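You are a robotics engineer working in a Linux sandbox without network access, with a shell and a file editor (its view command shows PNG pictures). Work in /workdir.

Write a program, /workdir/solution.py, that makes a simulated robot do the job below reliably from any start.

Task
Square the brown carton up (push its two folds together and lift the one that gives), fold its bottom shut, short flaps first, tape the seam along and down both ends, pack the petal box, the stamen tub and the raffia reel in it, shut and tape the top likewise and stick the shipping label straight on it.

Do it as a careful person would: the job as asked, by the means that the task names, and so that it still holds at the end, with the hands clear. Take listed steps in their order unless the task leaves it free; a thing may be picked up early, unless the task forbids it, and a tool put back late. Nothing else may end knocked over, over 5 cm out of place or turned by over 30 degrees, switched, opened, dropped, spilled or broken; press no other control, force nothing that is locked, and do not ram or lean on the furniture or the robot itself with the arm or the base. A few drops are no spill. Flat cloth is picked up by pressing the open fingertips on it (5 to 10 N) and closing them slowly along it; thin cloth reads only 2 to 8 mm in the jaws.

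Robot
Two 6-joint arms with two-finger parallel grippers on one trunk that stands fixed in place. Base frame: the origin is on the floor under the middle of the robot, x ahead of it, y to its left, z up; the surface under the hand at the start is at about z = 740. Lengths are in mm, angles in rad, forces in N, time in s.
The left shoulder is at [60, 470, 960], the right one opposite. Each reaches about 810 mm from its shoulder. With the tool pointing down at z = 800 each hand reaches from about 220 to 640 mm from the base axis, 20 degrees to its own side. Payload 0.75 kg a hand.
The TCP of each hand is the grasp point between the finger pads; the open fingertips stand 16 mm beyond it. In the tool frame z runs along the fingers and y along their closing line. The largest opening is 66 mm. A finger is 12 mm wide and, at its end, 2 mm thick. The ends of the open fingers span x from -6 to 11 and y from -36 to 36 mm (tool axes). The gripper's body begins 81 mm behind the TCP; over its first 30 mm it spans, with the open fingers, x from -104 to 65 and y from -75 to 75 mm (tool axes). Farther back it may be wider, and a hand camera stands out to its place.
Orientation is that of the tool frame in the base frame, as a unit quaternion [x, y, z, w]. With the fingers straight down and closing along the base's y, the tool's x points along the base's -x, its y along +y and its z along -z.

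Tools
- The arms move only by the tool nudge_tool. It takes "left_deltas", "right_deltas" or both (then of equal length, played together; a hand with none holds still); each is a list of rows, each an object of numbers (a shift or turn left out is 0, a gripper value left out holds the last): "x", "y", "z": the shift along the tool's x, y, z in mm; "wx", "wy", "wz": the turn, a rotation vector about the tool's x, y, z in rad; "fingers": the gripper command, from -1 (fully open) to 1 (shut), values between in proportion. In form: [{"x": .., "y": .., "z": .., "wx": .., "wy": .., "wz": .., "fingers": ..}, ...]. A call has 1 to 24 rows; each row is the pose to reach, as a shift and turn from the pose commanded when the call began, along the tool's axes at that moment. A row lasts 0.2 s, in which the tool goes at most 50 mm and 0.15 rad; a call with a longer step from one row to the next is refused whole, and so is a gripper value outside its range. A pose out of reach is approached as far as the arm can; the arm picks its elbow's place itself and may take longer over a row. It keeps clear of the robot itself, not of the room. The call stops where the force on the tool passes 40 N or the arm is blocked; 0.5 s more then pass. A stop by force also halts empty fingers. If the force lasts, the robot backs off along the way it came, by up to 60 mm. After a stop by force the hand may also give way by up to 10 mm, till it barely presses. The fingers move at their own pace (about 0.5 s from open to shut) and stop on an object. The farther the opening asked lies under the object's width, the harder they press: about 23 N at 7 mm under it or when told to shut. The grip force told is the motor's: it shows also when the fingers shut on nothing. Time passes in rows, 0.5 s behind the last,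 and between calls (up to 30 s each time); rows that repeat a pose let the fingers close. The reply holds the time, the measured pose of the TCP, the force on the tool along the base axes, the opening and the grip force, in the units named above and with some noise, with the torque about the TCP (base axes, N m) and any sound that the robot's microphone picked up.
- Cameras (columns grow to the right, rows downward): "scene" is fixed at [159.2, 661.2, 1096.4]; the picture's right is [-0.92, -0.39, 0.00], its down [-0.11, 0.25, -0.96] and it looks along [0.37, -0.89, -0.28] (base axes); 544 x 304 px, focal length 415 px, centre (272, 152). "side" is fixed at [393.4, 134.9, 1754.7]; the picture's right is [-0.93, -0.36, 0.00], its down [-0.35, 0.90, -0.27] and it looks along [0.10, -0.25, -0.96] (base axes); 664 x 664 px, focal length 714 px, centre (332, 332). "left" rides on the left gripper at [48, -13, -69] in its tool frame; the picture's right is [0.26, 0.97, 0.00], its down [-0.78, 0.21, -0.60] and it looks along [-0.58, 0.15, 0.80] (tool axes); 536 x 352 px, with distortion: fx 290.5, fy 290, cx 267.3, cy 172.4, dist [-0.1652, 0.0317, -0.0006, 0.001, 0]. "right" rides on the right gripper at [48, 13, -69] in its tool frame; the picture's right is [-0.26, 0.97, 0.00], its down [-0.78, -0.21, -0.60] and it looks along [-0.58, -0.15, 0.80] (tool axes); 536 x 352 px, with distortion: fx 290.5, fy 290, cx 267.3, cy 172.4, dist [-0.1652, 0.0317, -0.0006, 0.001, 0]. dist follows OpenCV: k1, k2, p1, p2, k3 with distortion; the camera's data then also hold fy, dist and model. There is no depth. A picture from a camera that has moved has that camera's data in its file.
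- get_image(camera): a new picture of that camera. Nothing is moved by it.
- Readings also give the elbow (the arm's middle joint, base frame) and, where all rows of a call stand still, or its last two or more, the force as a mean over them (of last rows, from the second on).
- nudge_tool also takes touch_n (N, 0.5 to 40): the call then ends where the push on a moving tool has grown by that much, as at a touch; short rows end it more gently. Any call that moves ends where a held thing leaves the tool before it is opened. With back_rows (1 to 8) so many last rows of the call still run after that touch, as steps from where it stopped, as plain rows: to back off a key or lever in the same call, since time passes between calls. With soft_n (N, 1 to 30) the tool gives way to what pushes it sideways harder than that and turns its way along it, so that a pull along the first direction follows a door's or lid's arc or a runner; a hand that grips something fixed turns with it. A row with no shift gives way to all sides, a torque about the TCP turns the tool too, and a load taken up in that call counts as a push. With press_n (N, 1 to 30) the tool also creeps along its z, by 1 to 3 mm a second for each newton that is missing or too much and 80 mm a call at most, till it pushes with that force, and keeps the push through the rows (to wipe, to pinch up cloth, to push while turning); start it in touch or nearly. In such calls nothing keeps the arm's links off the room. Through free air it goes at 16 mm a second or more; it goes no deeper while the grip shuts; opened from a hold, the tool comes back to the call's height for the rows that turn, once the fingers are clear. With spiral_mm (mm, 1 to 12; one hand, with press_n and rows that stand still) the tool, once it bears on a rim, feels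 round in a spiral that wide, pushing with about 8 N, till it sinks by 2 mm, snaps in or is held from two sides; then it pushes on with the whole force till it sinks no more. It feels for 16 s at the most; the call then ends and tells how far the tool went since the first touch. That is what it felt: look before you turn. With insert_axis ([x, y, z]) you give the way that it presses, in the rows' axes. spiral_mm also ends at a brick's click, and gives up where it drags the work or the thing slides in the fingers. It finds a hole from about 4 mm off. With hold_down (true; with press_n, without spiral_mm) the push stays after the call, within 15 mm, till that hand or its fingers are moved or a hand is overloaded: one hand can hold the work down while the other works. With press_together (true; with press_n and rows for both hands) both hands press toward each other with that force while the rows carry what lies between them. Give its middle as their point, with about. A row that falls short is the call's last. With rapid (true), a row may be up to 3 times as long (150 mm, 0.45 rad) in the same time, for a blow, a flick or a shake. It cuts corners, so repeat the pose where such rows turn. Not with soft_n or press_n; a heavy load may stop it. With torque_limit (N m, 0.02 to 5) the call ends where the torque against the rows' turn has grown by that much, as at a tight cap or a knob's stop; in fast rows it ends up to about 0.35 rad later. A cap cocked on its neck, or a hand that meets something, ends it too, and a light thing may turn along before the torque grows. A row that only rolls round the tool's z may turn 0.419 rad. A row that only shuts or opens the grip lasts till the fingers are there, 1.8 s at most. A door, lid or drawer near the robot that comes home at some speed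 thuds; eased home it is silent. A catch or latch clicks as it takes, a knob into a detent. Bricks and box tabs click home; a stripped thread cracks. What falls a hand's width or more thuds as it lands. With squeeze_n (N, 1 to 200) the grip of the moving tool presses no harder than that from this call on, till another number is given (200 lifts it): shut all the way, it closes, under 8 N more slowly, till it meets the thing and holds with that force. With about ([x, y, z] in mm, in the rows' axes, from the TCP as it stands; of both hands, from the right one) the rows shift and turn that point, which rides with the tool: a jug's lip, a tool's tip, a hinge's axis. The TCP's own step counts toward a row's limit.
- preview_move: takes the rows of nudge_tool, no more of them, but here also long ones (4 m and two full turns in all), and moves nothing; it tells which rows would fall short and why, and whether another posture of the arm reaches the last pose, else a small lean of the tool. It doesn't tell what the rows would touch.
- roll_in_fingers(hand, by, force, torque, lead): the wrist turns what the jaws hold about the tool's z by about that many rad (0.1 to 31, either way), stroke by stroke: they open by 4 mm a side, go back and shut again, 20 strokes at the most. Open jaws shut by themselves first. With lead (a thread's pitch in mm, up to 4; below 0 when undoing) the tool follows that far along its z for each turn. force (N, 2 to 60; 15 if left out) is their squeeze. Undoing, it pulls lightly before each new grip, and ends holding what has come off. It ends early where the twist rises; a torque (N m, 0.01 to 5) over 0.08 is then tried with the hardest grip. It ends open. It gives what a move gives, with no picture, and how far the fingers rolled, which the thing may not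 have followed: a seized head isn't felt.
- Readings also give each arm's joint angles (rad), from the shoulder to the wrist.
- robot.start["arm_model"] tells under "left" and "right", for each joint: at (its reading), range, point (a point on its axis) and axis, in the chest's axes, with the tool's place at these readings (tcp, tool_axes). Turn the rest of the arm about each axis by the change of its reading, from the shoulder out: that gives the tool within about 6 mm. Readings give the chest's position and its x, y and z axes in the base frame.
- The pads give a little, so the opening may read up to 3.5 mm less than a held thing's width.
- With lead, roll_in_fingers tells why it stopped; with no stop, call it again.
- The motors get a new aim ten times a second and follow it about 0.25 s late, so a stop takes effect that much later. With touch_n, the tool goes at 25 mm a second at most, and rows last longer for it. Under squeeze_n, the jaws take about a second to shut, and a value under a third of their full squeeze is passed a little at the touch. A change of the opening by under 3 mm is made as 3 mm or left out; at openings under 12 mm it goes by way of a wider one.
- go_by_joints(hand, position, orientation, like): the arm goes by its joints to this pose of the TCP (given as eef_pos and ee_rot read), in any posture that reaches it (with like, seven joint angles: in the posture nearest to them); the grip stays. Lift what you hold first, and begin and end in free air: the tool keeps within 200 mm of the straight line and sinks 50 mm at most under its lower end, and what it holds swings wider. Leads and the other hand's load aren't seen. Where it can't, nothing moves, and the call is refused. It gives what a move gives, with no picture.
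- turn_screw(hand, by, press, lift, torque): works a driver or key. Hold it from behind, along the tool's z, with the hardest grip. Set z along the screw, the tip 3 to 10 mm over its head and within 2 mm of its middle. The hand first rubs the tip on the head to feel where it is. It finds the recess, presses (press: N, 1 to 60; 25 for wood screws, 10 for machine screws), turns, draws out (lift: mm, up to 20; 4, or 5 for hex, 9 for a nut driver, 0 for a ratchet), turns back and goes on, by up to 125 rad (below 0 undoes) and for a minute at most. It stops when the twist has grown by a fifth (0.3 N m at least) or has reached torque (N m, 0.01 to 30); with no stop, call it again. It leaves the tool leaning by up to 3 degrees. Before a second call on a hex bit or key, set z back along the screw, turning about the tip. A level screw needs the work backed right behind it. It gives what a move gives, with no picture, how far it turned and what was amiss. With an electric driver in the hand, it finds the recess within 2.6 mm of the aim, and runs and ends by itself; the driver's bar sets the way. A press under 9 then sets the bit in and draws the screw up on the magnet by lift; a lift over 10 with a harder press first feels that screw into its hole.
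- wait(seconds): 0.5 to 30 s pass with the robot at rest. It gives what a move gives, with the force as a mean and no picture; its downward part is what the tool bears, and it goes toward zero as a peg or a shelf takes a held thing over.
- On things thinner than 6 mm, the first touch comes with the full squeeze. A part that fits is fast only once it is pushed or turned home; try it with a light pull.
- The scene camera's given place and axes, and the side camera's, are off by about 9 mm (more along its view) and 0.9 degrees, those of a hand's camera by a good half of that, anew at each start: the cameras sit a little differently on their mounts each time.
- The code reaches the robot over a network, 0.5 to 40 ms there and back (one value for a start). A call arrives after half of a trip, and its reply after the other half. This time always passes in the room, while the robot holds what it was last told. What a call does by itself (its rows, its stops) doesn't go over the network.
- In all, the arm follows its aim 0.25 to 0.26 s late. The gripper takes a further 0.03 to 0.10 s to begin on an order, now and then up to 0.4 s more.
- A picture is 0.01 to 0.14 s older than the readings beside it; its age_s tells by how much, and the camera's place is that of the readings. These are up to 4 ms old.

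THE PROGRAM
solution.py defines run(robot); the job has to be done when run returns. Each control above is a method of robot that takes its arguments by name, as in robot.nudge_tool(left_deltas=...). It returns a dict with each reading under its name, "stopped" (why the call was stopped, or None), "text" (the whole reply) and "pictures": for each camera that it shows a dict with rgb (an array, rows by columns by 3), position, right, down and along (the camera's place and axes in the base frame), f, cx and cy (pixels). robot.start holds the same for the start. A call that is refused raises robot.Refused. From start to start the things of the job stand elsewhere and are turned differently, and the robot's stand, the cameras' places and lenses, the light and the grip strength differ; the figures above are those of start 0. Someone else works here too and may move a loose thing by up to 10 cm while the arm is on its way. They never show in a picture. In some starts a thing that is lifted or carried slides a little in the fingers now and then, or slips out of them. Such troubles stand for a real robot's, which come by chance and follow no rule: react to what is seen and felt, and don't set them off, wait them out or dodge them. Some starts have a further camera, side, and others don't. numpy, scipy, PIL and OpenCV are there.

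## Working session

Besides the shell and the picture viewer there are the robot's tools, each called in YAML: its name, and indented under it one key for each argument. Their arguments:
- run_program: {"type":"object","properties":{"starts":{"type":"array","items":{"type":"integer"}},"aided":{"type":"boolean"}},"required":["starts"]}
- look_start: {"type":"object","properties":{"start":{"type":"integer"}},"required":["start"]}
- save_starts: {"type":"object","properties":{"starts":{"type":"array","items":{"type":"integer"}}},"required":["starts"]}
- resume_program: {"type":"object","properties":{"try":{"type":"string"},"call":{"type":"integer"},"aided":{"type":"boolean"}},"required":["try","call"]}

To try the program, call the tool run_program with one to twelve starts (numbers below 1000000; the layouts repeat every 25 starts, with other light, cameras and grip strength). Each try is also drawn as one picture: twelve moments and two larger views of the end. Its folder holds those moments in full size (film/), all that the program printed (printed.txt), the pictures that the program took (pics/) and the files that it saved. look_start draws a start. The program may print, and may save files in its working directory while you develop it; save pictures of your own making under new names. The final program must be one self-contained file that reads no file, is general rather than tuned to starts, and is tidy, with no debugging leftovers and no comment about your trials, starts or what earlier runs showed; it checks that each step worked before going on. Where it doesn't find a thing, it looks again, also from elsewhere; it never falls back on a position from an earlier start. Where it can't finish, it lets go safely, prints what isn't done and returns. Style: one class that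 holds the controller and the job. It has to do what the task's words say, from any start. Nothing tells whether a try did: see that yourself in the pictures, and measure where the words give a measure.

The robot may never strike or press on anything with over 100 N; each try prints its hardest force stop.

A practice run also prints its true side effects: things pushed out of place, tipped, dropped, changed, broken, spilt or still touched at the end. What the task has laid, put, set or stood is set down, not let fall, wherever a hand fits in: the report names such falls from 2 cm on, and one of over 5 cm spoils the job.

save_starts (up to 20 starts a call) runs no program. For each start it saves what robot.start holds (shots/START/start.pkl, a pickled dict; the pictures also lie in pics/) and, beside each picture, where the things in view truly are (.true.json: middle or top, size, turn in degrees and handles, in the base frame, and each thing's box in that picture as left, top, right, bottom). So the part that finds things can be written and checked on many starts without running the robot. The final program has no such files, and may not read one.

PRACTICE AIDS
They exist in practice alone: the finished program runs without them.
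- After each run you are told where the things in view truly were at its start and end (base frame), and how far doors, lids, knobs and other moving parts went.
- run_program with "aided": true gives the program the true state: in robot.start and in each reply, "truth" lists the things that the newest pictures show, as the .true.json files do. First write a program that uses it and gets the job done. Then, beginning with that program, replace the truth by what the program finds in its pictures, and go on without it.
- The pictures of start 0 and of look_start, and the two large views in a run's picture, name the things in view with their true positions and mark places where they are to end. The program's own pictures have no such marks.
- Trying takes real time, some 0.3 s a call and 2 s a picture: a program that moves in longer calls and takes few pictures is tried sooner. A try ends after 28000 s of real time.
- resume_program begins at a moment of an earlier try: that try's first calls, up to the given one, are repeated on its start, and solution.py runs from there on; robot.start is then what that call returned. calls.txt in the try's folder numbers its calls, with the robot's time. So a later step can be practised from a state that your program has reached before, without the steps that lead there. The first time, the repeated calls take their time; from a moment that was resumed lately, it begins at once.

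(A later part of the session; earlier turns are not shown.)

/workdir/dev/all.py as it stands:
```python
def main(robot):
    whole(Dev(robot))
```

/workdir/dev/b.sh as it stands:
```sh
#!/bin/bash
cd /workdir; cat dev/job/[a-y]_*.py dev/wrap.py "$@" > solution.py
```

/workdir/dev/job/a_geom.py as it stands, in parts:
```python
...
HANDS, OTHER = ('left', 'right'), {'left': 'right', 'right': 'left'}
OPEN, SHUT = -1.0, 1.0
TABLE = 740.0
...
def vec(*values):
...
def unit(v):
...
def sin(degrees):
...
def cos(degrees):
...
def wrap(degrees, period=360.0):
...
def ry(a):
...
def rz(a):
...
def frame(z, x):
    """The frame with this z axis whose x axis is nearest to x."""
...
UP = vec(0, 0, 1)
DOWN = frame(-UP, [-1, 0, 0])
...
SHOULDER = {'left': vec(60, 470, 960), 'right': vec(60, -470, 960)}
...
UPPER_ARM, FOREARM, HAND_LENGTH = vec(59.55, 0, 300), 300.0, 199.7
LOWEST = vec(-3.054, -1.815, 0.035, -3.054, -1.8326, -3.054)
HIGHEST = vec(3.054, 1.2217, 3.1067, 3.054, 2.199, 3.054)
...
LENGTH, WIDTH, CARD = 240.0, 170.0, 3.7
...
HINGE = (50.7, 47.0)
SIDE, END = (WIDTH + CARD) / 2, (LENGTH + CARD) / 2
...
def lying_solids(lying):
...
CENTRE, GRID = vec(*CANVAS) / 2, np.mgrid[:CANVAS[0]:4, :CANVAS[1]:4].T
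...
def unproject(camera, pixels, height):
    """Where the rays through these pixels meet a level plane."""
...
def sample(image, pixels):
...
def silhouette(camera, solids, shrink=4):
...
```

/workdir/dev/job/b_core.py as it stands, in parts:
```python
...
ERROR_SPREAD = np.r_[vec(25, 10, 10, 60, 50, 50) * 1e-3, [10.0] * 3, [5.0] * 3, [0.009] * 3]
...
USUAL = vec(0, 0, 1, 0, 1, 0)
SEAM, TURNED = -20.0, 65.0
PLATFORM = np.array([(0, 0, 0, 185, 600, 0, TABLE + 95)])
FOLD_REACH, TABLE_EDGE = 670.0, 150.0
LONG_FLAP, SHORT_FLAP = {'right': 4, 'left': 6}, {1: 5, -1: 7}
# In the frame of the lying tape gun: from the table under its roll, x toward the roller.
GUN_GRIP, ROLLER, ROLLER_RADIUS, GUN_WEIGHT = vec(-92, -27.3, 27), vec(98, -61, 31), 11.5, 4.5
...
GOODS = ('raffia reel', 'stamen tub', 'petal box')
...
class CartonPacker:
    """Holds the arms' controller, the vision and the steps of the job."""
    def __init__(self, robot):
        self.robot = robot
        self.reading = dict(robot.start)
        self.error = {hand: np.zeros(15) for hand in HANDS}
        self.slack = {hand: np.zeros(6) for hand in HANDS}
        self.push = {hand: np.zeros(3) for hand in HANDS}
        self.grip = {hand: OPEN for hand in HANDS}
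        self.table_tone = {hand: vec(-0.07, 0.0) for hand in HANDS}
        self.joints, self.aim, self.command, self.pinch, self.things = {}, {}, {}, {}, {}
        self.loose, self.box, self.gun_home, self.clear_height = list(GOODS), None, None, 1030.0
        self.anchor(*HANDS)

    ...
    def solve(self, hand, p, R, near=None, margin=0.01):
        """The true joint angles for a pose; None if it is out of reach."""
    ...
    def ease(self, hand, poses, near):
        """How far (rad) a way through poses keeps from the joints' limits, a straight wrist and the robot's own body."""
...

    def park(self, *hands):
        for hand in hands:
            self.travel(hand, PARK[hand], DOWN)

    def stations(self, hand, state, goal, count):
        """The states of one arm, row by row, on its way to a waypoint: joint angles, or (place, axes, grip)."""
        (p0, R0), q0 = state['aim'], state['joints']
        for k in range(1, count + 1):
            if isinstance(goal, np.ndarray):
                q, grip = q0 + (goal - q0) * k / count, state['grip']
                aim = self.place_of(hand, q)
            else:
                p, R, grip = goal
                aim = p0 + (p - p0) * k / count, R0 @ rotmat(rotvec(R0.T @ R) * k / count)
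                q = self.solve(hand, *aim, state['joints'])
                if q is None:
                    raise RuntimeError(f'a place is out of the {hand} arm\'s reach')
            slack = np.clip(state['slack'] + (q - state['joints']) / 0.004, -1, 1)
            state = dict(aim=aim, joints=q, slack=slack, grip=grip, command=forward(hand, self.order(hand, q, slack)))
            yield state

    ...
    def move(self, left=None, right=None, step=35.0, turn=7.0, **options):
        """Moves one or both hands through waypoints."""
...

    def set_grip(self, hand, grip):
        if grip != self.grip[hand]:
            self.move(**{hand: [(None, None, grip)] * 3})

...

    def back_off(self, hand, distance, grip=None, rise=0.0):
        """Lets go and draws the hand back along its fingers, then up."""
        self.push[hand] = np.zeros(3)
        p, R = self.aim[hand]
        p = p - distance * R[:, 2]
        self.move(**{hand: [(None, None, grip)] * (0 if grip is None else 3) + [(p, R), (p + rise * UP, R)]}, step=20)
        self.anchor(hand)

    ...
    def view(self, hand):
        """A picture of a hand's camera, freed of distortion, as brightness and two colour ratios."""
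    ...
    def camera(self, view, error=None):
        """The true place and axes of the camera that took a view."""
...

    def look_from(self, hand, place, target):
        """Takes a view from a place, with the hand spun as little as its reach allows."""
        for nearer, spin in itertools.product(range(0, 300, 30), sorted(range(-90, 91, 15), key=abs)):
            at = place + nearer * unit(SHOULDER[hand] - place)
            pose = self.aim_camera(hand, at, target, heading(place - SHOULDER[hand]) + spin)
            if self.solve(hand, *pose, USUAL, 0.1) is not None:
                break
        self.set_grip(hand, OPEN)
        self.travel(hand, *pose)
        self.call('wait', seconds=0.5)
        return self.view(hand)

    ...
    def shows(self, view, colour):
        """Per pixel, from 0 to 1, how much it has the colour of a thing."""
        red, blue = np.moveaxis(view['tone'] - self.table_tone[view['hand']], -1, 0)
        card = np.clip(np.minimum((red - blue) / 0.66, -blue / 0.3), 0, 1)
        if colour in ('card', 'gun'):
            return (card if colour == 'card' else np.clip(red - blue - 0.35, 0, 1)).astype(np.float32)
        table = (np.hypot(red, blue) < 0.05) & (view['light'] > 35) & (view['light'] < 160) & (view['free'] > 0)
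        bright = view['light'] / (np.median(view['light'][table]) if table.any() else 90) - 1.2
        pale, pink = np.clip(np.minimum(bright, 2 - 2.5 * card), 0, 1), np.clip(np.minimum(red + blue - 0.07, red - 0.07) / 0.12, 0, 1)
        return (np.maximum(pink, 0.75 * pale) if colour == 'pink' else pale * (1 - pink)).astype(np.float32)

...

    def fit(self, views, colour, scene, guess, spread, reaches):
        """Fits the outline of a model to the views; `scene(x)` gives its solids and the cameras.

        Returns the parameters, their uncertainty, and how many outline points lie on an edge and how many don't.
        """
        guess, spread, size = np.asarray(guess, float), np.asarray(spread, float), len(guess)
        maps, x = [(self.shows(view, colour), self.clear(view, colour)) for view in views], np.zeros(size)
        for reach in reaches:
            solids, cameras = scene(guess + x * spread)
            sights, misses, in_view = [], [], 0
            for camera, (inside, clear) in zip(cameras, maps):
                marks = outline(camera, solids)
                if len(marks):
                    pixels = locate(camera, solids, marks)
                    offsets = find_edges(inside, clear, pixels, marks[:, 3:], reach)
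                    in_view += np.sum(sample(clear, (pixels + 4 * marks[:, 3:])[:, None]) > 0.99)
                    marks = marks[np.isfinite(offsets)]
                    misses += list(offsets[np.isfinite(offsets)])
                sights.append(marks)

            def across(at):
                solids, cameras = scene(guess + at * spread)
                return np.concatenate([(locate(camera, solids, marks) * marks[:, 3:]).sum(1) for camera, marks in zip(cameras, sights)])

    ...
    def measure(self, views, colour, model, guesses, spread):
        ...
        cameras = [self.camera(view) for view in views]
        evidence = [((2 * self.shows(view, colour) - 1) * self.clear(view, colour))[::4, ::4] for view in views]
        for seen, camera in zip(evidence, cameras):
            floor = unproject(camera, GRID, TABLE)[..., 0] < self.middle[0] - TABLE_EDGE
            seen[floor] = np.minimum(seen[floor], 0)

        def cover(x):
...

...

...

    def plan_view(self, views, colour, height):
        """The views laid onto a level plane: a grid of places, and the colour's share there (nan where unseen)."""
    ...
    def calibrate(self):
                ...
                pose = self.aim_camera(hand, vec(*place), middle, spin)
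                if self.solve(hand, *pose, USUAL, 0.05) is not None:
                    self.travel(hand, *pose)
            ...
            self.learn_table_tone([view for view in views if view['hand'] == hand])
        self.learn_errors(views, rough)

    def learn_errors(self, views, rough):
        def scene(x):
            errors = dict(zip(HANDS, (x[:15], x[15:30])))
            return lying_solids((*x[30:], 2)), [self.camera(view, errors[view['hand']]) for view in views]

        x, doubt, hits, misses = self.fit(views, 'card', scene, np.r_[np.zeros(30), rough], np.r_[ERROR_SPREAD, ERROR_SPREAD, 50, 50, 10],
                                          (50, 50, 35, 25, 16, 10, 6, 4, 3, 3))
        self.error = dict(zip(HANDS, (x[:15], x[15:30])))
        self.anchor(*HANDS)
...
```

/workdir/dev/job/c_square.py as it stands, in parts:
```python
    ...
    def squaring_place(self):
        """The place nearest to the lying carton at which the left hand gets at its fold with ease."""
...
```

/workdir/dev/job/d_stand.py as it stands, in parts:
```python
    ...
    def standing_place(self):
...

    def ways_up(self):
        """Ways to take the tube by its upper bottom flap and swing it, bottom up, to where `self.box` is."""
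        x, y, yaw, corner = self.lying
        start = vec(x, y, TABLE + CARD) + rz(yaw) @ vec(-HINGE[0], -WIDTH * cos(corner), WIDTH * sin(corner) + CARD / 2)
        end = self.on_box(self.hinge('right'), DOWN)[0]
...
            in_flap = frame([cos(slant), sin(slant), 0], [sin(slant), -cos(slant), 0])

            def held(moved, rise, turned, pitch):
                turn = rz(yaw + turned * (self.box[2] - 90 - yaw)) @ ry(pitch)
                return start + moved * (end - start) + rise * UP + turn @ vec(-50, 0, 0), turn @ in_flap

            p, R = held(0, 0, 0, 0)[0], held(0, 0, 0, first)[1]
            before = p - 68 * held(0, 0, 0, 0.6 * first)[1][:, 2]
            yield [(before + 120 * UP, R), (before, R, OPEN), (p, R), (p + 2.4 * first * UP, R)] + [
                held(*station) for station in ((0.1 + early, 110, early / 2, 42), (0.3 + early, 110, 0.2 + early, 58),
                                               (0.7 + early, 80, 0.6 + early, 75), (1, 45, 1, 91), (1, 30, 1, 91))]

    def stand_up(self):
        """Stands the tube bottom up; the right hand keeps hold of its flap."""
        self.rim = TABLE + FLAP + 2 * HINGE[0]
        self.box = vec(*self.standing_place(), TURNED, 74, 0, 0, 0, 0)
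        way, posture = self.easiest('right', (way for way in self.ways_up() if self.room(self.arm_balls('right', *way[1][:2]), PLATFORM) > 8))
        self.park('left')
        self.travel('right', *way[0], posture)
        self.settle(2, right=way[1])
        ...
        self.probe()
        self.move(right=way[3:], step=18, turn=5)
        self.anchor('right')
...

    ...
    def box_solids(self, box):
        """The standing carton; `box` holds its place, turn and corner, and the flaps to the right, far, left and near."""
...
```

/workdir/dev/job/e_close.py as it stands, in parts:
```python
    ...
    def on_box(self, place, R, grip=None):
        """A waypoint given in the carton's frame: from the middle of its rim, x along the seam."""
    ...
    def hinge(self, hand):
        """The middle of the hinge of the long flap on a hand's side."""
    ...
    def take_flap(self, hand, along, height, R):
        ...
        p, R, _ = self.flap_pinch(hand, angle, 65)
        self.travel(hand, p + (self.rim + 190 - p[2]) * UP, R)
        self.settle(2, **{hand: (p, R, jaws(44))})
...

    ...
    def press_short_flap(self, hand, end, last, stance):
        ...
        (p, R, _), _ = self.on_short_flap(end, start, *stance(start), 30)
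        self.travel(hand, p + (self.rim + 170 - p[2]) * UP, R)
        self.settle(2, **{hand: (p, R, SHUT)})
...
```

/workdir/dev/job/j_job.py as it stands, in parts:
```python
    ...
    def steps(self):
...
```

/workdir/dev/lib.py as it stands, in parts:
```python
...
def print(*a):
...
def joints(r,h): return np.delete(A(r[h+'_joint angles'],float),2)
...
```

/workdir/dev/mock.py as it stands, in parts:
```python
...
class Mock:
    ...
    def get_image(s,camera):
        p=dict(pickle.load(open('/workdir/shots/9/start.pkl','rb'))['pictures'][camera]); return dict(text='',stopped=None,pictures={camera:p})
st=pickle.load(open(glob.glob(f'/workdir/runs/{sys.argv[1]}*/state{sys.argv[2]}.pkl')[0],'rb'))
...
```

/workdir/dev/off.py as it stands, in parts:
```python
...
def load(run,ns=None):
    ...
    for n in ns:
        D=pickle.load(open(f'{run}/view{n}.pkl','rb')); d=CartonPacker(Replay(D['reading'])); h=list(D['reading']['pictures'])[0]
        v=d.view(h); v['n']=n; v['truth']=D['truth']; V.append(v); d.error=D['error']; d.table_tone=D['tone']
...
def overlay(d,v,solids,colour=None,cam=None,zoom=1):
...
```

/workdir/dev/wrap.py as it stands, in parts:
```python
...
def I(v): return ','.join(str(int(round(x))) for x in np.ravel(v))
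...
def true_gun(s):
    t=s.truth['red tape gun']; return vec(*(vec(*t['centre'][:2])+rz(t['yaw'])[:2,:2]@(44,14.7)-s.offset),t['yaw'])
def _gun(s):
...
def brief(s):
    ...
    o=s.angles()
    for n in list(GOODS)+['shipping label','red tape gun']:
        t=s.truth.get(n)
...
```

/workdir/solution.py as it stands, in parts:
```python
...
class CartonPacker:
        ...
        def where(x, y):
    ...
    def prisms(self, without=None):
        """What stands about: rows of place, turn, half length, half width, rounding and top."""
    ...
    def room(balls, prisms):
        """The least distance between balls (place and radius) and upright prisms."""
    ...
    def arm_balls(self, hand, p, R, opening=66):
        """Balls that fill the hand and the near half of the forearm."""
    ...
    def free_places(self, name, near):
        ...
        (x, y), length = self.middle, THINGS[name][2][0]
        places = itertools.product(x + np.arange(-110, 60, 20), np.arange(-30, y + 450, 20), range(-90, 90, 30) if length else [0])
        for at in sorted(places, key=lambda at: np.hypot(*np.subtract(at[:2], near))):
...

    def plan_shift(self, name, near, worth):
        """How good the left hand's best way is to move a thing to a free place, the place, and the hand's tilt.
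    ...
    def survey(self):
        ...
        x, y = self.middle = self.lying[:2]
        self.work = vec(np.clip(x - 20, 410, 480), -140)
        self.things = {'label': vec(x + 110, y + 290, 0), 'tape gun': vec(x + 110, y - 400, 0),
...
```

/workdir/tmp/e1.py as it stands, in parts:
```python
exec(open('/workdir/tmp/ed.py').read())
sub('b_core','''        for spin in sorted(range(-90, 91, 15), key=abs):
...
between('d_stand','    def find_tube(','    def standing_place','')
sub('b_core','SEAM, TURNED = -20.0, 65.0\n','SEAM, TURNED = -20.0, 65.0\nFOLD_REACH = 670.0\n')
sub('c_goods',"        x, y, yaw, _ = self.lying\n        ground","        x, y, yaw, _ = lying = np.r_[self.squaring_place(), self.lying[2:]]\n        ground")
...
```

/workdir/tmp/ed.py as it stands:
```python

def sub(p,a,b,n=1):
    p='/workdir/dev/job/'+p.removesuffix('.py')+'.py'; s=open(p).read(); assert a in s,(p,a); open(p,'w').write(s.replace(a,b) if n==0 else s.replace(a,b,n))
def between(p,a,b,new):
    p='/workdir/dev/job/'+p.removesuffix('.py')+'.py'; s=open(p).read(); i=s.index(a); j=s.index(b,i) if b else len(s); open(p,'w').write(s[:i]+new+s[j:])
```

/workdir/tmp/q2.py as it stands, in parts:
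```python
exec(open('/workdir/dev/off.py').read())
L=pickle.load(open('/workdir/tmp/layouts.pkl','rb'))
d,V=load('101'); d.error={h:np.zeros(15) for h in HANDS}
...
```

```bash
cd /workdir; cat > tmp/q3.py <<'E'
exec(open('/workdir/dev/off.py').read())
run=sys.argv[1]; a,b=int(sys.argv[2]),int(sys.argv[3]); box=vec(*map(float,sys.argv[5:]))
ns=sorted(int(re.findall(r'view(\d+)',f)[0]) for f in glob.glob(f'/workdir/runs/{run}/view*.pkl'))
d,V=load(run,[n for n in ns if a<=n<=b]); d.rim=float(sys.argv[4])
cv2.imwrite('tmp/a.png',np.hstack([overlay(d,v,d.box_solids(box),'card') for v in V]))
E
python3 tmp/q3.py 117_start3 205 212 927.4 394.7 -177.3 66.5 89.4 3.6 45.9 0.3 -0.1
```

```text
(no output)
```

View /workdir/tmp/a.png

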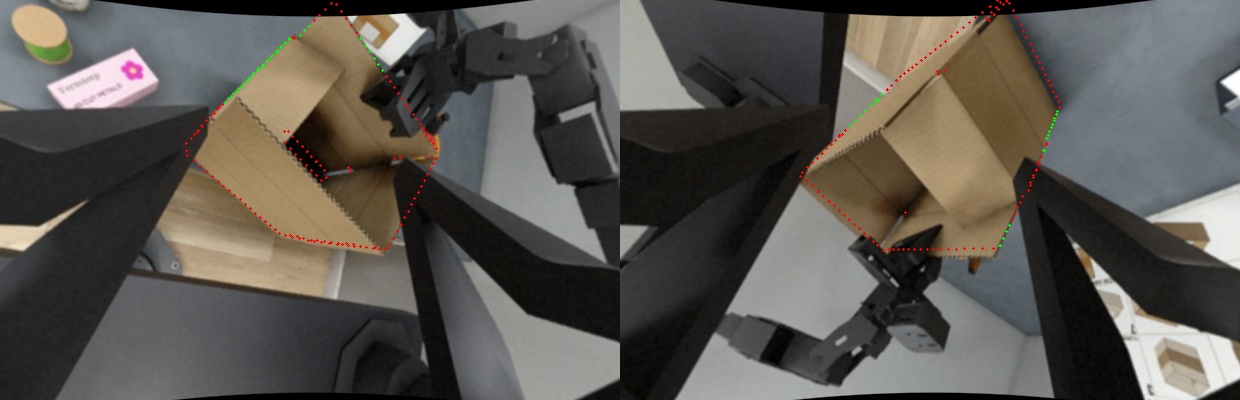

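```bash
cd /workdir; cat > tmp/q4.py <<'E'
exec(open('/workdir/dev/off.py').read())
for run in ('112_start0','112_start1','112_start5','112_start16','117_start2','117_start3','117_start4','050_start47'):
    fs=glob.glob(f'/workdir/runs/{run}/view*.pkl'); ns=sorted(int(re.findall(r'view(\d+)',f)[0]) for f in fs)
    d,V=load(run,[n for n in ns if n<=62]); t=V[-1]['truth']['brown carton']
    ly=[float(x) for x in re.findall(r'-?\d+\.?\d*',open(glob.glob(f'/workdir/runs/{run}*/out.txt')[0]).read().split(']')[0].split('[')[1])][:3]+[2]
    for h in HANDS:
        C,F,Cl,Fl=[],[],[],[]
        for v in V:
            if v['hand']!=h or v['n']>55: continue
            cam=d.camera(v); tone=(v['tone']-d.table_tone[h])[::4,::4]; fr=v['free'][::4,::4]>0; L=v['light'][::4,::4]
            sil=cv2.erode(silhouette(cam,lying_solids(ly)).astype(np.uint8),np.ones((3,3)))>0
            X=unproject(cam,GRID,TABLE); fl=(X[...,0]<ly[0]-185)&(X[...,0]>0)&fr&(tone[...,0]-tone[...,1]>0.3)&(L>30)&~cv2.dilate(sil.astype(np.uint8),np.ones((9,9))).astype(bool)
            C.append(tone[sil&fr&(L>30)]); F.append(tone[fl]); Cl.append(L[sil&fr]); Fl.append(L[fl])
        C,F=np.concatenate(C),np.concatenate(F); P=lambda a:np.round(np.percentile(a,(5,50,95)),2).tolist()
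        if len(F): print(run,h[0],'card r-b',P(C[:,0]-C[:,1]),'r+b',P(C.sum(1)),'L',int(np.median(np.concatenate(Cl))),'| floor',P(F[:,0]-F[:,1]),P(F.sum(1)),int(np.median(np.concatenate(Fl))))
E
python3 tmp/q4.py
```

```text
112_start0 l card r-b [0.61, 0.64, 0.68] r+b [-0.14, -0.11, -0.1] L 108 | floor [0.44, 0.61, 0.95] [-0.24, -0.1, -0.04] 74
112_start0 r card r-b [0.6, 0.63, 0.67] r+b [-0.15, -0.12, -0.09] L 128 | floor [0.4, 0.57, 0.98] [-0.25, -0.08, -0.02] 91
112_start1 l card r-b [0.62, 0.64, 0.7] r+b [-0.14, -0.12, -0.1] L 136 | floor [0.39, 0.54, 0.64] [-0.1, -0.07, 0.01] 122
112_start1 r card r-b [0.61, 0.64, 0.68] r+b [-0.14, -0.12, -0.1] L 157 | floor [0.38, 0.47, 0.59] [-0.09, -0.04, 0.01] 151
112_start5 l card r-b [0.6, 0.62, 0.65] r+b [-0.11, -0.1, -0.08] L 129 | floor [0.41, 0.63, 0.87] [-0.22, -0.1, -0.04] 78
112_start5 r card r-b [0.6, 0.62, 0.68] r+b [-0.14, -0.11, -0.09] L 125 | floor [0.4, 0.58, 0.81] [-0.21, -0.08, -0.01] 94
112_start16 l card r-b [0.58, 0.6, 0.64] r+b [-0.13, -0.1, -0.08] L 149 | floor [0.38, 0.79, 1.02] [-0.27, -0.19, -0.05] 60
112_start16 r card r-b [0.58, 0.61, 0.65] r+b [-0.14, -0.1, -0.09] L 133 | floor [0.39, 0.61, 0.96] [-0.26, -0.1, -0.02] 84
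117_start2 l card r-b [0.59, 0.62, 0.66] r+b [-0.13, -0.1, -0.09] L 120 | floor [0.37, 0.6, 0.85] [-0.22, -0.1, -0.03] 90
117_start2 r card r-b [0.59, 0.63, 0.66] r+b [-0.14, -0.11, -0.09] L 138 | floor [0.36, 0.56, 0.75] [-0.17, -0.07, 0.0] 112
117_start3 l card r-b [0.57, 0.59, 0.63] r+b [-0.12, -0.1, -0.09] L 158 | floor [0.38, 0.57, 0.95] [-0.22, -0.09, -0.03] 119
117_start3 r card r-b [0.58, 0.61, 0.64] r+b [-0.13, -0.11, -0.1] L 149 | floor [0.38, 0.56, 0.95] [-0.24, -0.08, -0.04] 106
117_start4 l card r-b [0.55, 0.58, 0.62] r+b [-0.12, -0.1, -0.09] L 155 | floor [0.36, 0.57, 0.79] [-0.2, -0.1, -0.03] 96
117_start4 r card r-b [0.58, 0.61, 0.65] r+b [-0.14, -0.11, -0.09] L 141 | floor [0.38, 0.54, 0.72] [-0.16, -0.07, -0.02] 113
050_start47 l card r-b [-0.05, 0.58, 0.63] r+b [-0.14, -0.11, 0.0] L 125 | floor [0.37, 0.55, 0.81] [-0.21, -0.09, -0.03] 85
050_start47 r card r-b [0.05, 0.64, 0.71] r+b [-0.16, -0.12, -0.02] L 134 | floor [0.37, 0.5, 0.67] [-0.12, -0.05, -0.0] 124
```

```bash
cd /workdir; cat > tmp/q4.py <<'E'
exec(open('/workdir/dev/off.py').read())
ims=[]
for run in ('112_start0','112_start1','112_start5','112_start16','117_start2','117_start3','117_start4'):
    fs=glob.glob(f'/workdir/runs/{run}/view*.pkl'); ns=sorted(int(re.findall(r'view(\d+)',f)[0]) for f in fs)
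    d,V=load(run,[n for n in ns if n<=79]); t=V[-1]['truth']['brown carton']
    ly=[float(x) for x in re.findall(r'-?\d+\.?\d*',open(glob.glob(f'/workdir/runs/{run}*/out.txt')[0]).read().split(']')[0].split('[')[1])][:3]+[2]
    def shows(view,c):
        red,blue=np.moveaxis(view['tone']-d.table_tone[view['hand']],-1,0); return (np.hypot(red,blue)<0.08).astype(np.float32)
    d.shows=shows
    g,s=d.plan_view(V,'card',TABLE); s=np.nan_to_num(s,nan=0.5)
    ys=(g[0,:,1]>ly[1]+160)&(g[0,:,1]<ly[1]+450); prof=np.median(s[:,ys],1); e=g[np.argmax(np.convolve(prof,[1,1,1,-1,-1,-1],'same')[3:80])+3,0,0]
    xs=(g[:,0,0]>e+10)&(g[:,0,0]<e+150); pr=np.median(s[xs],0); l=g[0,np.where(pr>0.7)[0][[0,-1]],1]
    print(run,I(ly[:3]),'edge',e,int(e-ly[0]),'sides',l,I(l-ly[1]))
    ims.append(cv2.resize((s[::-1,::-1]*255).astype(np.uint8),None,fx=1.2,fy=1.2))
ims+=[ims[0]*0]*2
cv2.imwrite('tmp/a.png',np.vstack([np.hstack(ims[k:k+3]) for k in (0,3,6)]))
E
python3 tmp/q4.py
```

```text
112_start0 510,-193,-12 edge 346.0 -164 sides [-800.  544.] -607,737
112_start1 388,-126,17 edge 254.0 -134 sides [-800.  480.] -674,606
112_start5 429,-281,27 edge 298.0 -131 sides [-800.  308.] -519,589
112_start16 399,-207,30 edge 250.0 -149 sides [-800.  432.] -593,639
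117_start2 437,-219,-1 edge 258.0 -178 sides [-800.  444.] -581,663
117_start3 528,-167,-1 edge 346.0 -181 sides [-800.  484.] -633,651
117_start4 474,-193,2 edge 250.0 -224 sides [-800.  556.] -607,749
```

View /workdir/tmp/a.png

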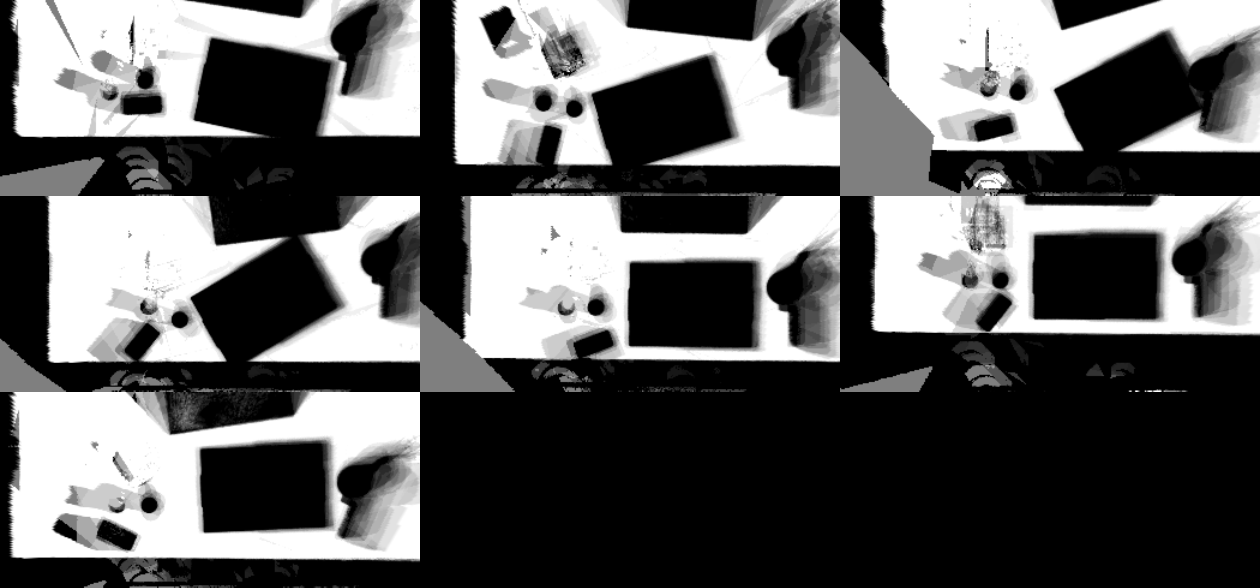

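```bash
cd /workdir; cat > tmp/e2.py <<'E'
exec(open('/workdir/tmp/ed.py').read())
sub('b_core','''        for seen, camera in zip(evidence, cameras):
            floor = unproject(camera, GRID, TABLE)[..., 0] < self.middle[0] - TABLE_EDGE
            seen[floor] = np.minimum(seen[floor], 0)
''','''        for seen, camera in zip(evidence, cameras):
            seen[self.on_floor(camera, GRID) & (seen > 0)] = 0
''')
sub('b_core','''    def fit(self,''','''    def on_floor(self, camera, pixels):
        """Which pixels look past the table's near edge at the floor, which has the colour of card."""
        return unproject(camera, pixels, TABLE)[..., 0] < self.edge

    def fit(self,''')
sub('b_core','''                    in_view += np.sum(sample(clear, (pixels + 4 * marks[:, 3:])[:, None]) > 0.99)
''','''                    beyond = pixels + 4 * marks[:, 3:]
                    in_view += np.sum((sample(clear, beyond[:, None])[:, 0] > 0.99) & (np.isfinite(offsets) | ~self.on_floor(camera, beyond)))
''')
sub('b_core','''        if colour in ('card', 'gun'):
''','''        if colour == 'table':
            return (np.hypot(red, blue) < 0.08).astype(np.float32)
        if colour in ('card', 'gun'):
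''')
sub('b_core','''        self.learn_errors(views, rough)
''','''        self.learn_errors(views, rough)
        self.find_edge(views)

    def find_edge(self, views):
        """Finds the table's near edge, which runs along y."""
        grid, share = self.plan_view(views, 'table', TABLE)
        table = np.nan_to_num(share[:75, 75:275]).mean(1)
        self.edge = grid[4 + np.convolve(table, [1, 1, 1, 1, -1, -1, -1, -1], 'valid').argmax(), 0, 0]
        log('edge', self.edge)
''')
sub('b_core','FOLD_REACH, TABLE_EDGE = 670.0, 150.0','FOLD_REACH = 670.0')
sub('b_core','self.clear_height = list(GOODS), None, None, 1030.0','self.clear_height, self.edge = list(GOODS), None, None, 1030.0, 0.0')
sub('b_core','''            if self.solve(hand, *pose, USUAL, 0.1) is not None:
                break
        self.set_grip''','''            if self.ease(hand, [pose], USUAL) > 0.1:
                break
        self.set_grip''')
sub('b_core','''                if self.solve(hand, *pose, USUAL, 0.05) is not None:''','''                if self.ease(hand, [pose], USUAL) > 0.05:''')
sub('c_goods','vec(np.clip(x - 20, 410, 480), -140)','vec(max(self.edge + 100, 410), -135)')
between('c_goods','''        places = itertools.product(x + np''','''    def plan_shift''','''        places = itertools.product(np.arange(self.edge + 40, x + 60, 20), np.arange(-30, y + 520, 20), range(-90, 90, 30) if length else [0])
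        for at in sorted(places, key=lambda at: np.hypot(*np.subtract(at[:2], near))):
            body = self.body(name, at)
            if (body[:, 0] - body[:, 3]).min() > self.edge + 10 and self.room(body, self.prisms(name)[:-1]) > 20:
                yield vec(*at)

''')
E
python3 tmp/e2.py; cat > tmp/ideal.py <<'E'
"""kinematic dry run of the whole job with ideal sight: reach and room per step"""
exec(open('/workdir/dev/off.py').read())
import time
L=pickle.load(open('/workdir/tmp/layouts.pkl','rb')); EDGE={0:346,1:254,5:298,16:250,2:258,3:346,4:250}
START=pickle.load(open('/workdir/shots/9/start.pkl','rb'))
log=lambda *a:None
class Bot:
    class Refused(Exception): pass
    start={k:v for k,v in START.items() if k!='pictures'}
class Ideal(CartonPacker):
    def __init__(s,k,seed=0,edge=None):
        CartonPacker.__init__(s,Bot); s.rng=np.random.default_rng(seed); s.noise=1.0*(seed>0); s.rec=[]; s.anchor=lambda *a:None; s.reading.update(text='heard: rip snap',stopped=None)
        T=L[k]; xc,yc=T['brown carton']['centre'][:2]; s.lying=vec(xc,yc,wrap(T['brown carton']['yaw']+90),2); s.edge=edge or EDGE.get(k,350 if xc>495 else 300 if xc>450 else 250)
        s.true={n:vec(*T[n]['centre'][:2],wrap(T[n]['yaw'],180)) for n in GOODS}; s.true['label']=vec(*T['shipping label']['centre'][:2],T['shipping label']['yaw']+90)
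        g=GUNS[k]; s.true['tape gun']=vec(*g)
        for h in HANDS: s.error[h]=s.noise*ERROR_SPREAD*s.rng.normal(size=15)*0.7
    def call(s,name,**kw): return s.reading
    def pose(s,h): return s.aim[h] if h in s.aim else CartonPacker.pose(s,h)
    def calibrate(s): s.park(*HANDS)
    def view(s,h): return None
    def sight(s,name,views,radius):
        if name in s.true: s.things[name]=s.true.pop(name)
        return True
    def spot_flat_carton(s,v): return s.lying[:3]
    def measure(s,views,colour,model,guesses,spread):
        g=np.array(guesses,float,ndmin=2)[0].copy()
        if model is lying_solids: g[3]=s.corner; g[:3]+=s.noise*s.rng.normal(size=3)*(3,3,1)
        elif colour=='card': g[:3]+=s.noise*s.rng.uniform(-1,1,3)*(7,7,2.5)
        return g
    corner=2
    def drag_carton(s,place): CartonPacker.drag_carton(s,place); s.lying[:2]=place
    def break_open(s,rise): s.corner=68; return True
    def opening(s,h): return 66 if s.grip[h]<0 else 22
    def holds(s,h): return True
    def lower(s,hand,most,stride=4): p,R=s.aim[hand]; s.move(**{hand:(p-most/2*UP,R)}); return True
    def note(s,h,q):
        f=sys._getframe(2)
        while f.f_code.co_name in('move','both','settle','travel','rows','set_grip','back_off','look_from','park','<listcomp>','roll_to'): f=f.f_back
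        s.rec.append((f.f_code.co_name,h,q))
    def travel(s,h,*a,**k): CartonPacker.travel(s,h,*a,**k); s.note(h,s.joints[h])
    def rows(s,*a):
        rows=CartonPacker.rows(s,*a)
        for r in rows:
            for h,st in r.items(): s.note(h,st['joints'])
        return rows
    def report(s,limit=0.1):
        worst={}
        for f,h,q in s.rec:
            r=q-s.error[h][:6]; m={'elbow':q[2]-0.35,'limit':min((r-LOWEST).min(),(HIGHEST-r).min()),'wrist':abs(q[4])}
            for kind,v in m.items():
                if v<limit: worst[f,h[0],kind]=min(v,worst.get((f,h[0],kind),9))
        s.rec=[]; return worst
GUNS={}
for k in range(25):
    ts=[t for n in (k,k+25) for f in glob.glob(f'/workdir/shots/{n}/pics/*.true.json') for t in (lambda j:j if isinstance(j,list) else j.get('things',[]))(__import__('json').load(open(f))) if t['name']=='red tape gun']
    xc,yc=L[k]['brown carton']['centre'][:2]
    GUNS[k]=(*(vec(*ts[0]['centre'][:2])+rz(ts[0]['yaw'])[:2,:2]@(44,14.7)),ts[0]['yaw']) if ts else (xc+110,yc-400,0)
GUNS.update({0:(672,-559,-13),1:(626,-611,0)})
def play(k,seed=0,edge=None,first=0,last=99):
    d=Ideal(k,seed,edge); o=[]
    for n,step in enumerate(f for _,fs in d.steps() for f in fs):
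        if n>last: break
        try: step()
        except RuntimeError as e:
            o.append(f'{n}:FAIL '+'>'.join(f.name for f in traceback.extract_tb(e.__traceback__)[1:] if f.name not in('move','rows','stations'))+' '+str(e)[-17:]); break
        finally: o+=[f'{n}:{f}.{h}.{kind}={v:.2f}' for (f,h,kind),v in d.report().items()]
    return d,o
if __name__=='__main__':
    for k in (map(int,sys.argv[2:]) if sys.argv[2:] else range(25)):
        d,o=play(k,int(sys.argv[1])); print(k,I(d.work),I(GUNS[k]),*o)
E
time python3 tmp/ideal.py 0 0 1 2 3 4 9
```

```text
0 446,-135 672,-559,-13 6:FAIL fold_shut>hold_far_flap>press_short_flap>travel>travel right arm's reachTraceback (most recent call last):
  File "/workdir/tmp/ideal.py", line 70, in <module>
    d,o=play(k,int(sys.argv[1])); print(k,I(d.work),I(GUNS[k]),*o)
        ~~~~^^^^^^^^^^^^^^^^^^^^
  File "/workdir/tmp/ideal.py", line 63, in play
    try: step()
         ~~~~^^
  File "<string>", line 1477, in tape
  File "<string>", line 1377, in tape_seam
AttributeError: 'Ideal' object has no attribute 'gprobe'. Did you mean: 'probe'?

real	0m2.865s
user	0m2.776s
sys	0m0.096s
```

```bash
cd /workdir; cat > tmp/e2.py <<'E'
exec(open('/workdir/tmp/ed.py').read())
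sub('b_core','''    def park(self''','''    def within_reach(self, hand, p, R):
        """A pose in free air, drawn toward the shoulder as far as it takes to keep the elbow bent."""
        out = p - HAND_LENGTH * R[:, 2] - SHOULDER[hand]
        excess = np.hypot(*out[:2]) - np.sqrt(max(REACH ** 2 - out[2] ** 2, 0))
        return p - max(excess, 0) * unit(out * (1, 1, 0)), R

    def hover(self, hand, p, R, height):
        """Travels to a height over a pose."""
        self.travel(hand, *self.within_reach(hand, vec(*p[:2], height), R))

    def park(self''')
sub('a_geom','LOWEST = ','REACH = 585.0\nLOWEST = ')
sub('b_core','''[(p, R), (p + rise * UP, R)]}, step=20)''','''[(p, R), self.within_reach(hand, p + rise * UP, R)]}, step=20)''')
sub('e_close','self.travel(hand, p + (self.rim + 190 - p[2]) * UP, R)','self.hover(hand, p, R, self.rim + 190)')
sub('e_close','self.travel(hand, p + (self.rim + 170 - p[2]) * UP, R)','self.hover(hand, p, R, self.rim + 170)')
sub('d_stand','return 405, np.clip(self.squaring_place()[1], -190, -150)','return max(self.edge + 70, 405), -145')
E
python3 tmp/e2.py; sed -i 's/^    corner=2$/    corner=2\n    def gprobe(s): pass/' tmp/ideal.py; time python3 tmp/ideal.py 0
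```

```text
0 446,-135 672,-559,-13
1 410,-135 626,-611,0
2 410,-135 545,-615,0
3 446,-135 604,-555,0
4 410,-135 591,-591,0
5 410,-135 562,-616,-14 2:shift.l.wrist=0.09 5:FAIL prepare_bottom>carry_box right arm's reach
6 450,-135 609,-599,0
7 410,-135 568,-587,0
8 410,-135 505,-596,0
9 410,-135 543,-436,0
10 410,-135 554,-504,0
11 450,-135 626,-450,0 9:pick.r.limit=0.08
12 410,-135 586,-481,0
13 410,-135 594,-489,0
14 410,-135 557,-556,0
15 450,-135 610,-605,0 9:shift.l.wrist=0.04
16 410,-135 513,-609,0 5:FAIL prepare_bottom>carry_box right arm's reach
17 450,-135 617,-546,0 9:shift.l.wrist=0.03
18 410,-135 498,-618,0
19 410,-135 495,-565,0
20 410,-135 599,-601,0
21 410,-135 509,-542,10
22 410,-135 504,-404,0
23 450,-135 641,-594,0
24 410,-135 545,-507,0
real	1m22.794s
user	1m22.223s
sys	0m0.087s
```

```bash
cd /workdir; cat > tmp/e2.py <<'E'
exec(open('/workdir/tmp/ed.py').read())
between('d_stand','''    def ways_up(''','''    def stand_up''','''    def ways_up(self):
        """Ways to take the tube by its upper bottom flap and swing it, bottom up, to where `self.box` is.

        Their last two poses lead on to the place where it will be shut.
        """
        x, y, yaw, corner = self.lying
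        start = vec(x, y, TABLE + CARD) + rz(yaw) @ vec(-HINGE[0], -WIDTH * cos(corner), WIDTH * sin(corner) + CARD / 2)
        end, last = self.on_box(self.hinge('right'), DOWN)[0], vec(*self.work, self.rim) - SIDE * rz(SEAM)[:, 1]
        for first, slant, early in itertools.product((15, 25, 35, 45), (20, 10, 30, 0, -8, -15, -22), (0, 0.25)):
            in_flap = frame([cos(slant), sin(slant), 0], [sin(slant), -cos(slant), 0])

            def held(hinge, facing, pitch):
                turn = rz(facing) @ ry(pitch)
                return hinge + turn @ vec(-50, 0, 0), turn @ in_flap

            p, R = held(start, yaw, 0)[0], held(start, yaw, first)[1]
            before = p - 68 * held(start, yaw, 0.6 * first)[1][:, 2]
            swing = [held(start + moved * (end - start) + rise * UP, yaw + turned * (TURNED - 90 - yaw), pitch)
                     for moved, rise, turned, pitch in ((0.1 + early, 110, early / 2, 42), (0.3 + early, 110, 0.2 + early, 58),
                                                        (0.7 + early, 80, 0.6 + early, 75), (1, 45, 1, 91), (1, 30, 1, 91))]
            if self.room(self.arm_balls('right', before, R), PLATFORM) > 8:
                yield [(before + 120 * UP, R), (before, R, OPEN), (p, R), (p + 2.4 * first * UP, R), *swing,
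                       held((end + last) / 2 + 22 * UP, (TURNED + SEAM) / 2 - 90, 91), held(last + 22 * UP, SEAM - 90, 91)]

''')
sub('d_stand','''(way for way in self.ways_up() if self.room(self.arm_balls('right', *way[1][:2]), PLATFORM) > 8))''','self.ways_up())')
sub('d_stand','way[3:], step=18','way[3:-2], step=18')
E
python3 tmp/e2.py; (python3 tmp/ideal.py 1 > tmp/i1.txt &) ; python3 tmp/ideal.py 2 > tmp/i2.txt; sleep 3; awk 'NF>3' tmp/i1.txt tmp/i2.txt
```

```text
0 446,-135 672,-559,-13 9:find_box.r.limit=0.10 10:find_box.r.limit=0.10 12:find_box.r.limit=0.09
1 410,-135 626,-611,0 7:find_box.r.limit=0.10
2 410,-135 545,-615,0 7:find_box.r.limit=0.10
3 446,-135 604,-555,0 9:find_box.r.limit=0.10 10:find_box.r.limit=0.10 12:find_box.r.limit=0.09
4 410,-135 591,-591,0 7:find_box.r.limit=0.10
5 410,-135 562,-616,-14 1:look_at.r.limit=0.09 2:shift.l.wrist=0.09 7:find_box.r.limit=0.10
6 450,-135 609,-599,0 9:find_box.r.limit=0.09 10:find_box.r.limit=0.09 12:find_box.r.limit=0.09
7 410,-135 568,-587,0 7:find_box.r.limit=0.10
8 410,-135 505,-596,0 7:find_box.r.limit=0.10
9 410,-135 543,-436,0 7:find_box.r.limit=0.10
10 410,-135 554,-504,0 7:find_box.r.limit=0.10
11 450,-135 626,-450,0 12:find_box.r.limit=0.09
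12 410,-135 586,-481,0 7:find_box.r.limit=0.10 9:find_box.r.limit=0.09 10:find_box.r.limit=0.09
13 410,-135 594,-489,0 7:find_box.r.limit=0.10 9:find_box.r.limit=0.09
14 410,-135 557,-556,0 7:find_box.r.limit=0.10
15 450,-135 610,-605,0 9:find_box.r.limit=0.09 10:find_box.r.limit=0.09 12:find_box.r.limit=0.09
16 410,-135 513,-609,0 6:fold_shut.r.limit=0.09 7:find_box.r.limit=0.10
17 450,-135 617,-546,0 9:find_box.r.limit=0.09 10:find_box.r.limit=0.09 12:find_box.r.limit=0.09
18 410,-135 498,-618,0 7:find_box.r.limit=0.10
19 410,-135 495,-565,0 7:find_box.r.limit=0.10
20 410,-135 599,-601,0 7:find_box.r.limit=0.10
21 410,-135 509,-542,10 7:find_box.r.limit=0.10
22 410,-135 504,-404,0 7:find_box.r.limit=0.10
23 450,-135 641,-594,0 9:find_box.r.limit=0.09 10:find_box.r.limit=0.09 12:find_box.r.limit=0.09
24 410,-135 545,-507,0 7:find_box.r.limit=0.10
0 446,-135 672,-559,-13 7:find_box.r.limit=0.08 9:find_box.r.limit=0.07 10:find_box.r.limit=0.07 12:find_box.r.limit=0.07
1 410,-135 626,-611,0 7:find_box.r.limit=0.08 9:find_box.r.limit=0.10
2 410,-135 545,-615,0 7:find_box.r.limit=0.07
3 446,-135 604,-555,0 7:find_box.r.limit=0.08 9:find_box.r.limit=0.07 10:find_box.r.limit=0.07 12:find_box.r.limit=0.07
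4 410,-135 591,-591,0 1:look_at.r.limit=0.07 7:find_box.r.limit=0.07
5 410,-135 562,-616,-14 1:look_at.r.limit=0.07 2:shift.l.wrist=0.09 7:find_box.r.limit=0.07
6 450,-135 609,-599,0 7:find_box.r.limit=0.08 9:find_box.r.limit=0.07 10:find_box.r.limit=0.07 12:find_box.r.limit=0.08
7 410,-135 568,-587,0 1:look_at.r.limit=0.08 7:find_box.r.limit=0.08 9:find_box.r.limit=0.10
8 410,-135 505,-596,0 7:find_box.r.limit=0.08 9:find_box.r.limit=0.10
9 410,-135 543,-436,0 7:find_box.r.limit=0.08
10 410,-135 554,-504,0 7:find_box.r.limit=0.08 9:find_box.r.limit=0.10
11 450,-135 626,-450,0 1:look_at.r.limit=0.10 7:find_box.r.limit=0.08 8:find_box.r.limit=0.09 12:find_box.r.limit=0.08
12 410,-135 586,-481,0 1:look_at.r.limit=0.09 7:find_box.r.limit=0.08 8:find_box.r.limit=0.07 9:find_box.r.limit=0.07 10:find_box.r.limit=0.08
13 410,-135 594,-489,0 7:find_box.r.limit=0.08
14 410,-135 557,-556,0 7:find_box.r.limit=0.08 9:find_box.r.limit=0.10
15 450,-135 610,-605,0 1:look_at.r.limit=0.09 7:find_box.r.limit=0.08 9:find_box.r.limit=0.07 10:find_box.r.limit=0.07 12:find_box.r.limit=0.08
16 410,-135 513,-609,0 7:find_box.r.limit=0.08 9:find_box.r.limit=0.10
17 450,-135 617,-546,0 7:find_box.r.limit=0.08 9:find_box.r.limit=0.07 10:find_box.r.limit=0.07 12:find_box.r.limit=0.08
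18 410,-135 498,-618,0 7:find_box.r.limit=0.08 9:find_box.r.limit=0.10
19 410,-135 495,-565,0 7:find_box.r.limit=0.08 9:find_box.r.limit=0.10
20 410,-135 599,-601,0 7:find_box.r.limit=0.07
21 410,-135 509,-542,10 7:find_box.r.limit=0.08 9:find_box.r.limit=0.10
22 410,-135 504,-404,0 7:find_box.r.limit=0.08
23 450,-135 641,-594,0 7:find_box.r.limit=0.08 9:find_box.r.limit=0.07 10:find_box.r.limit=0.07 12:find_box.r.limit=0.08 13:label.l.wrist=0.09
24 410,-135 545,-507,0 7:find_box.r.limit=0.08 9:find_box.r.limit=0.10
```

```bash
cd /workdir; sed -i 's/def report(s,limit=0.1)/def report(s,limit=0.065)/' tmp/ideal.py; bash dev/b.sh dev/all.py
```

```text
(no output)
```

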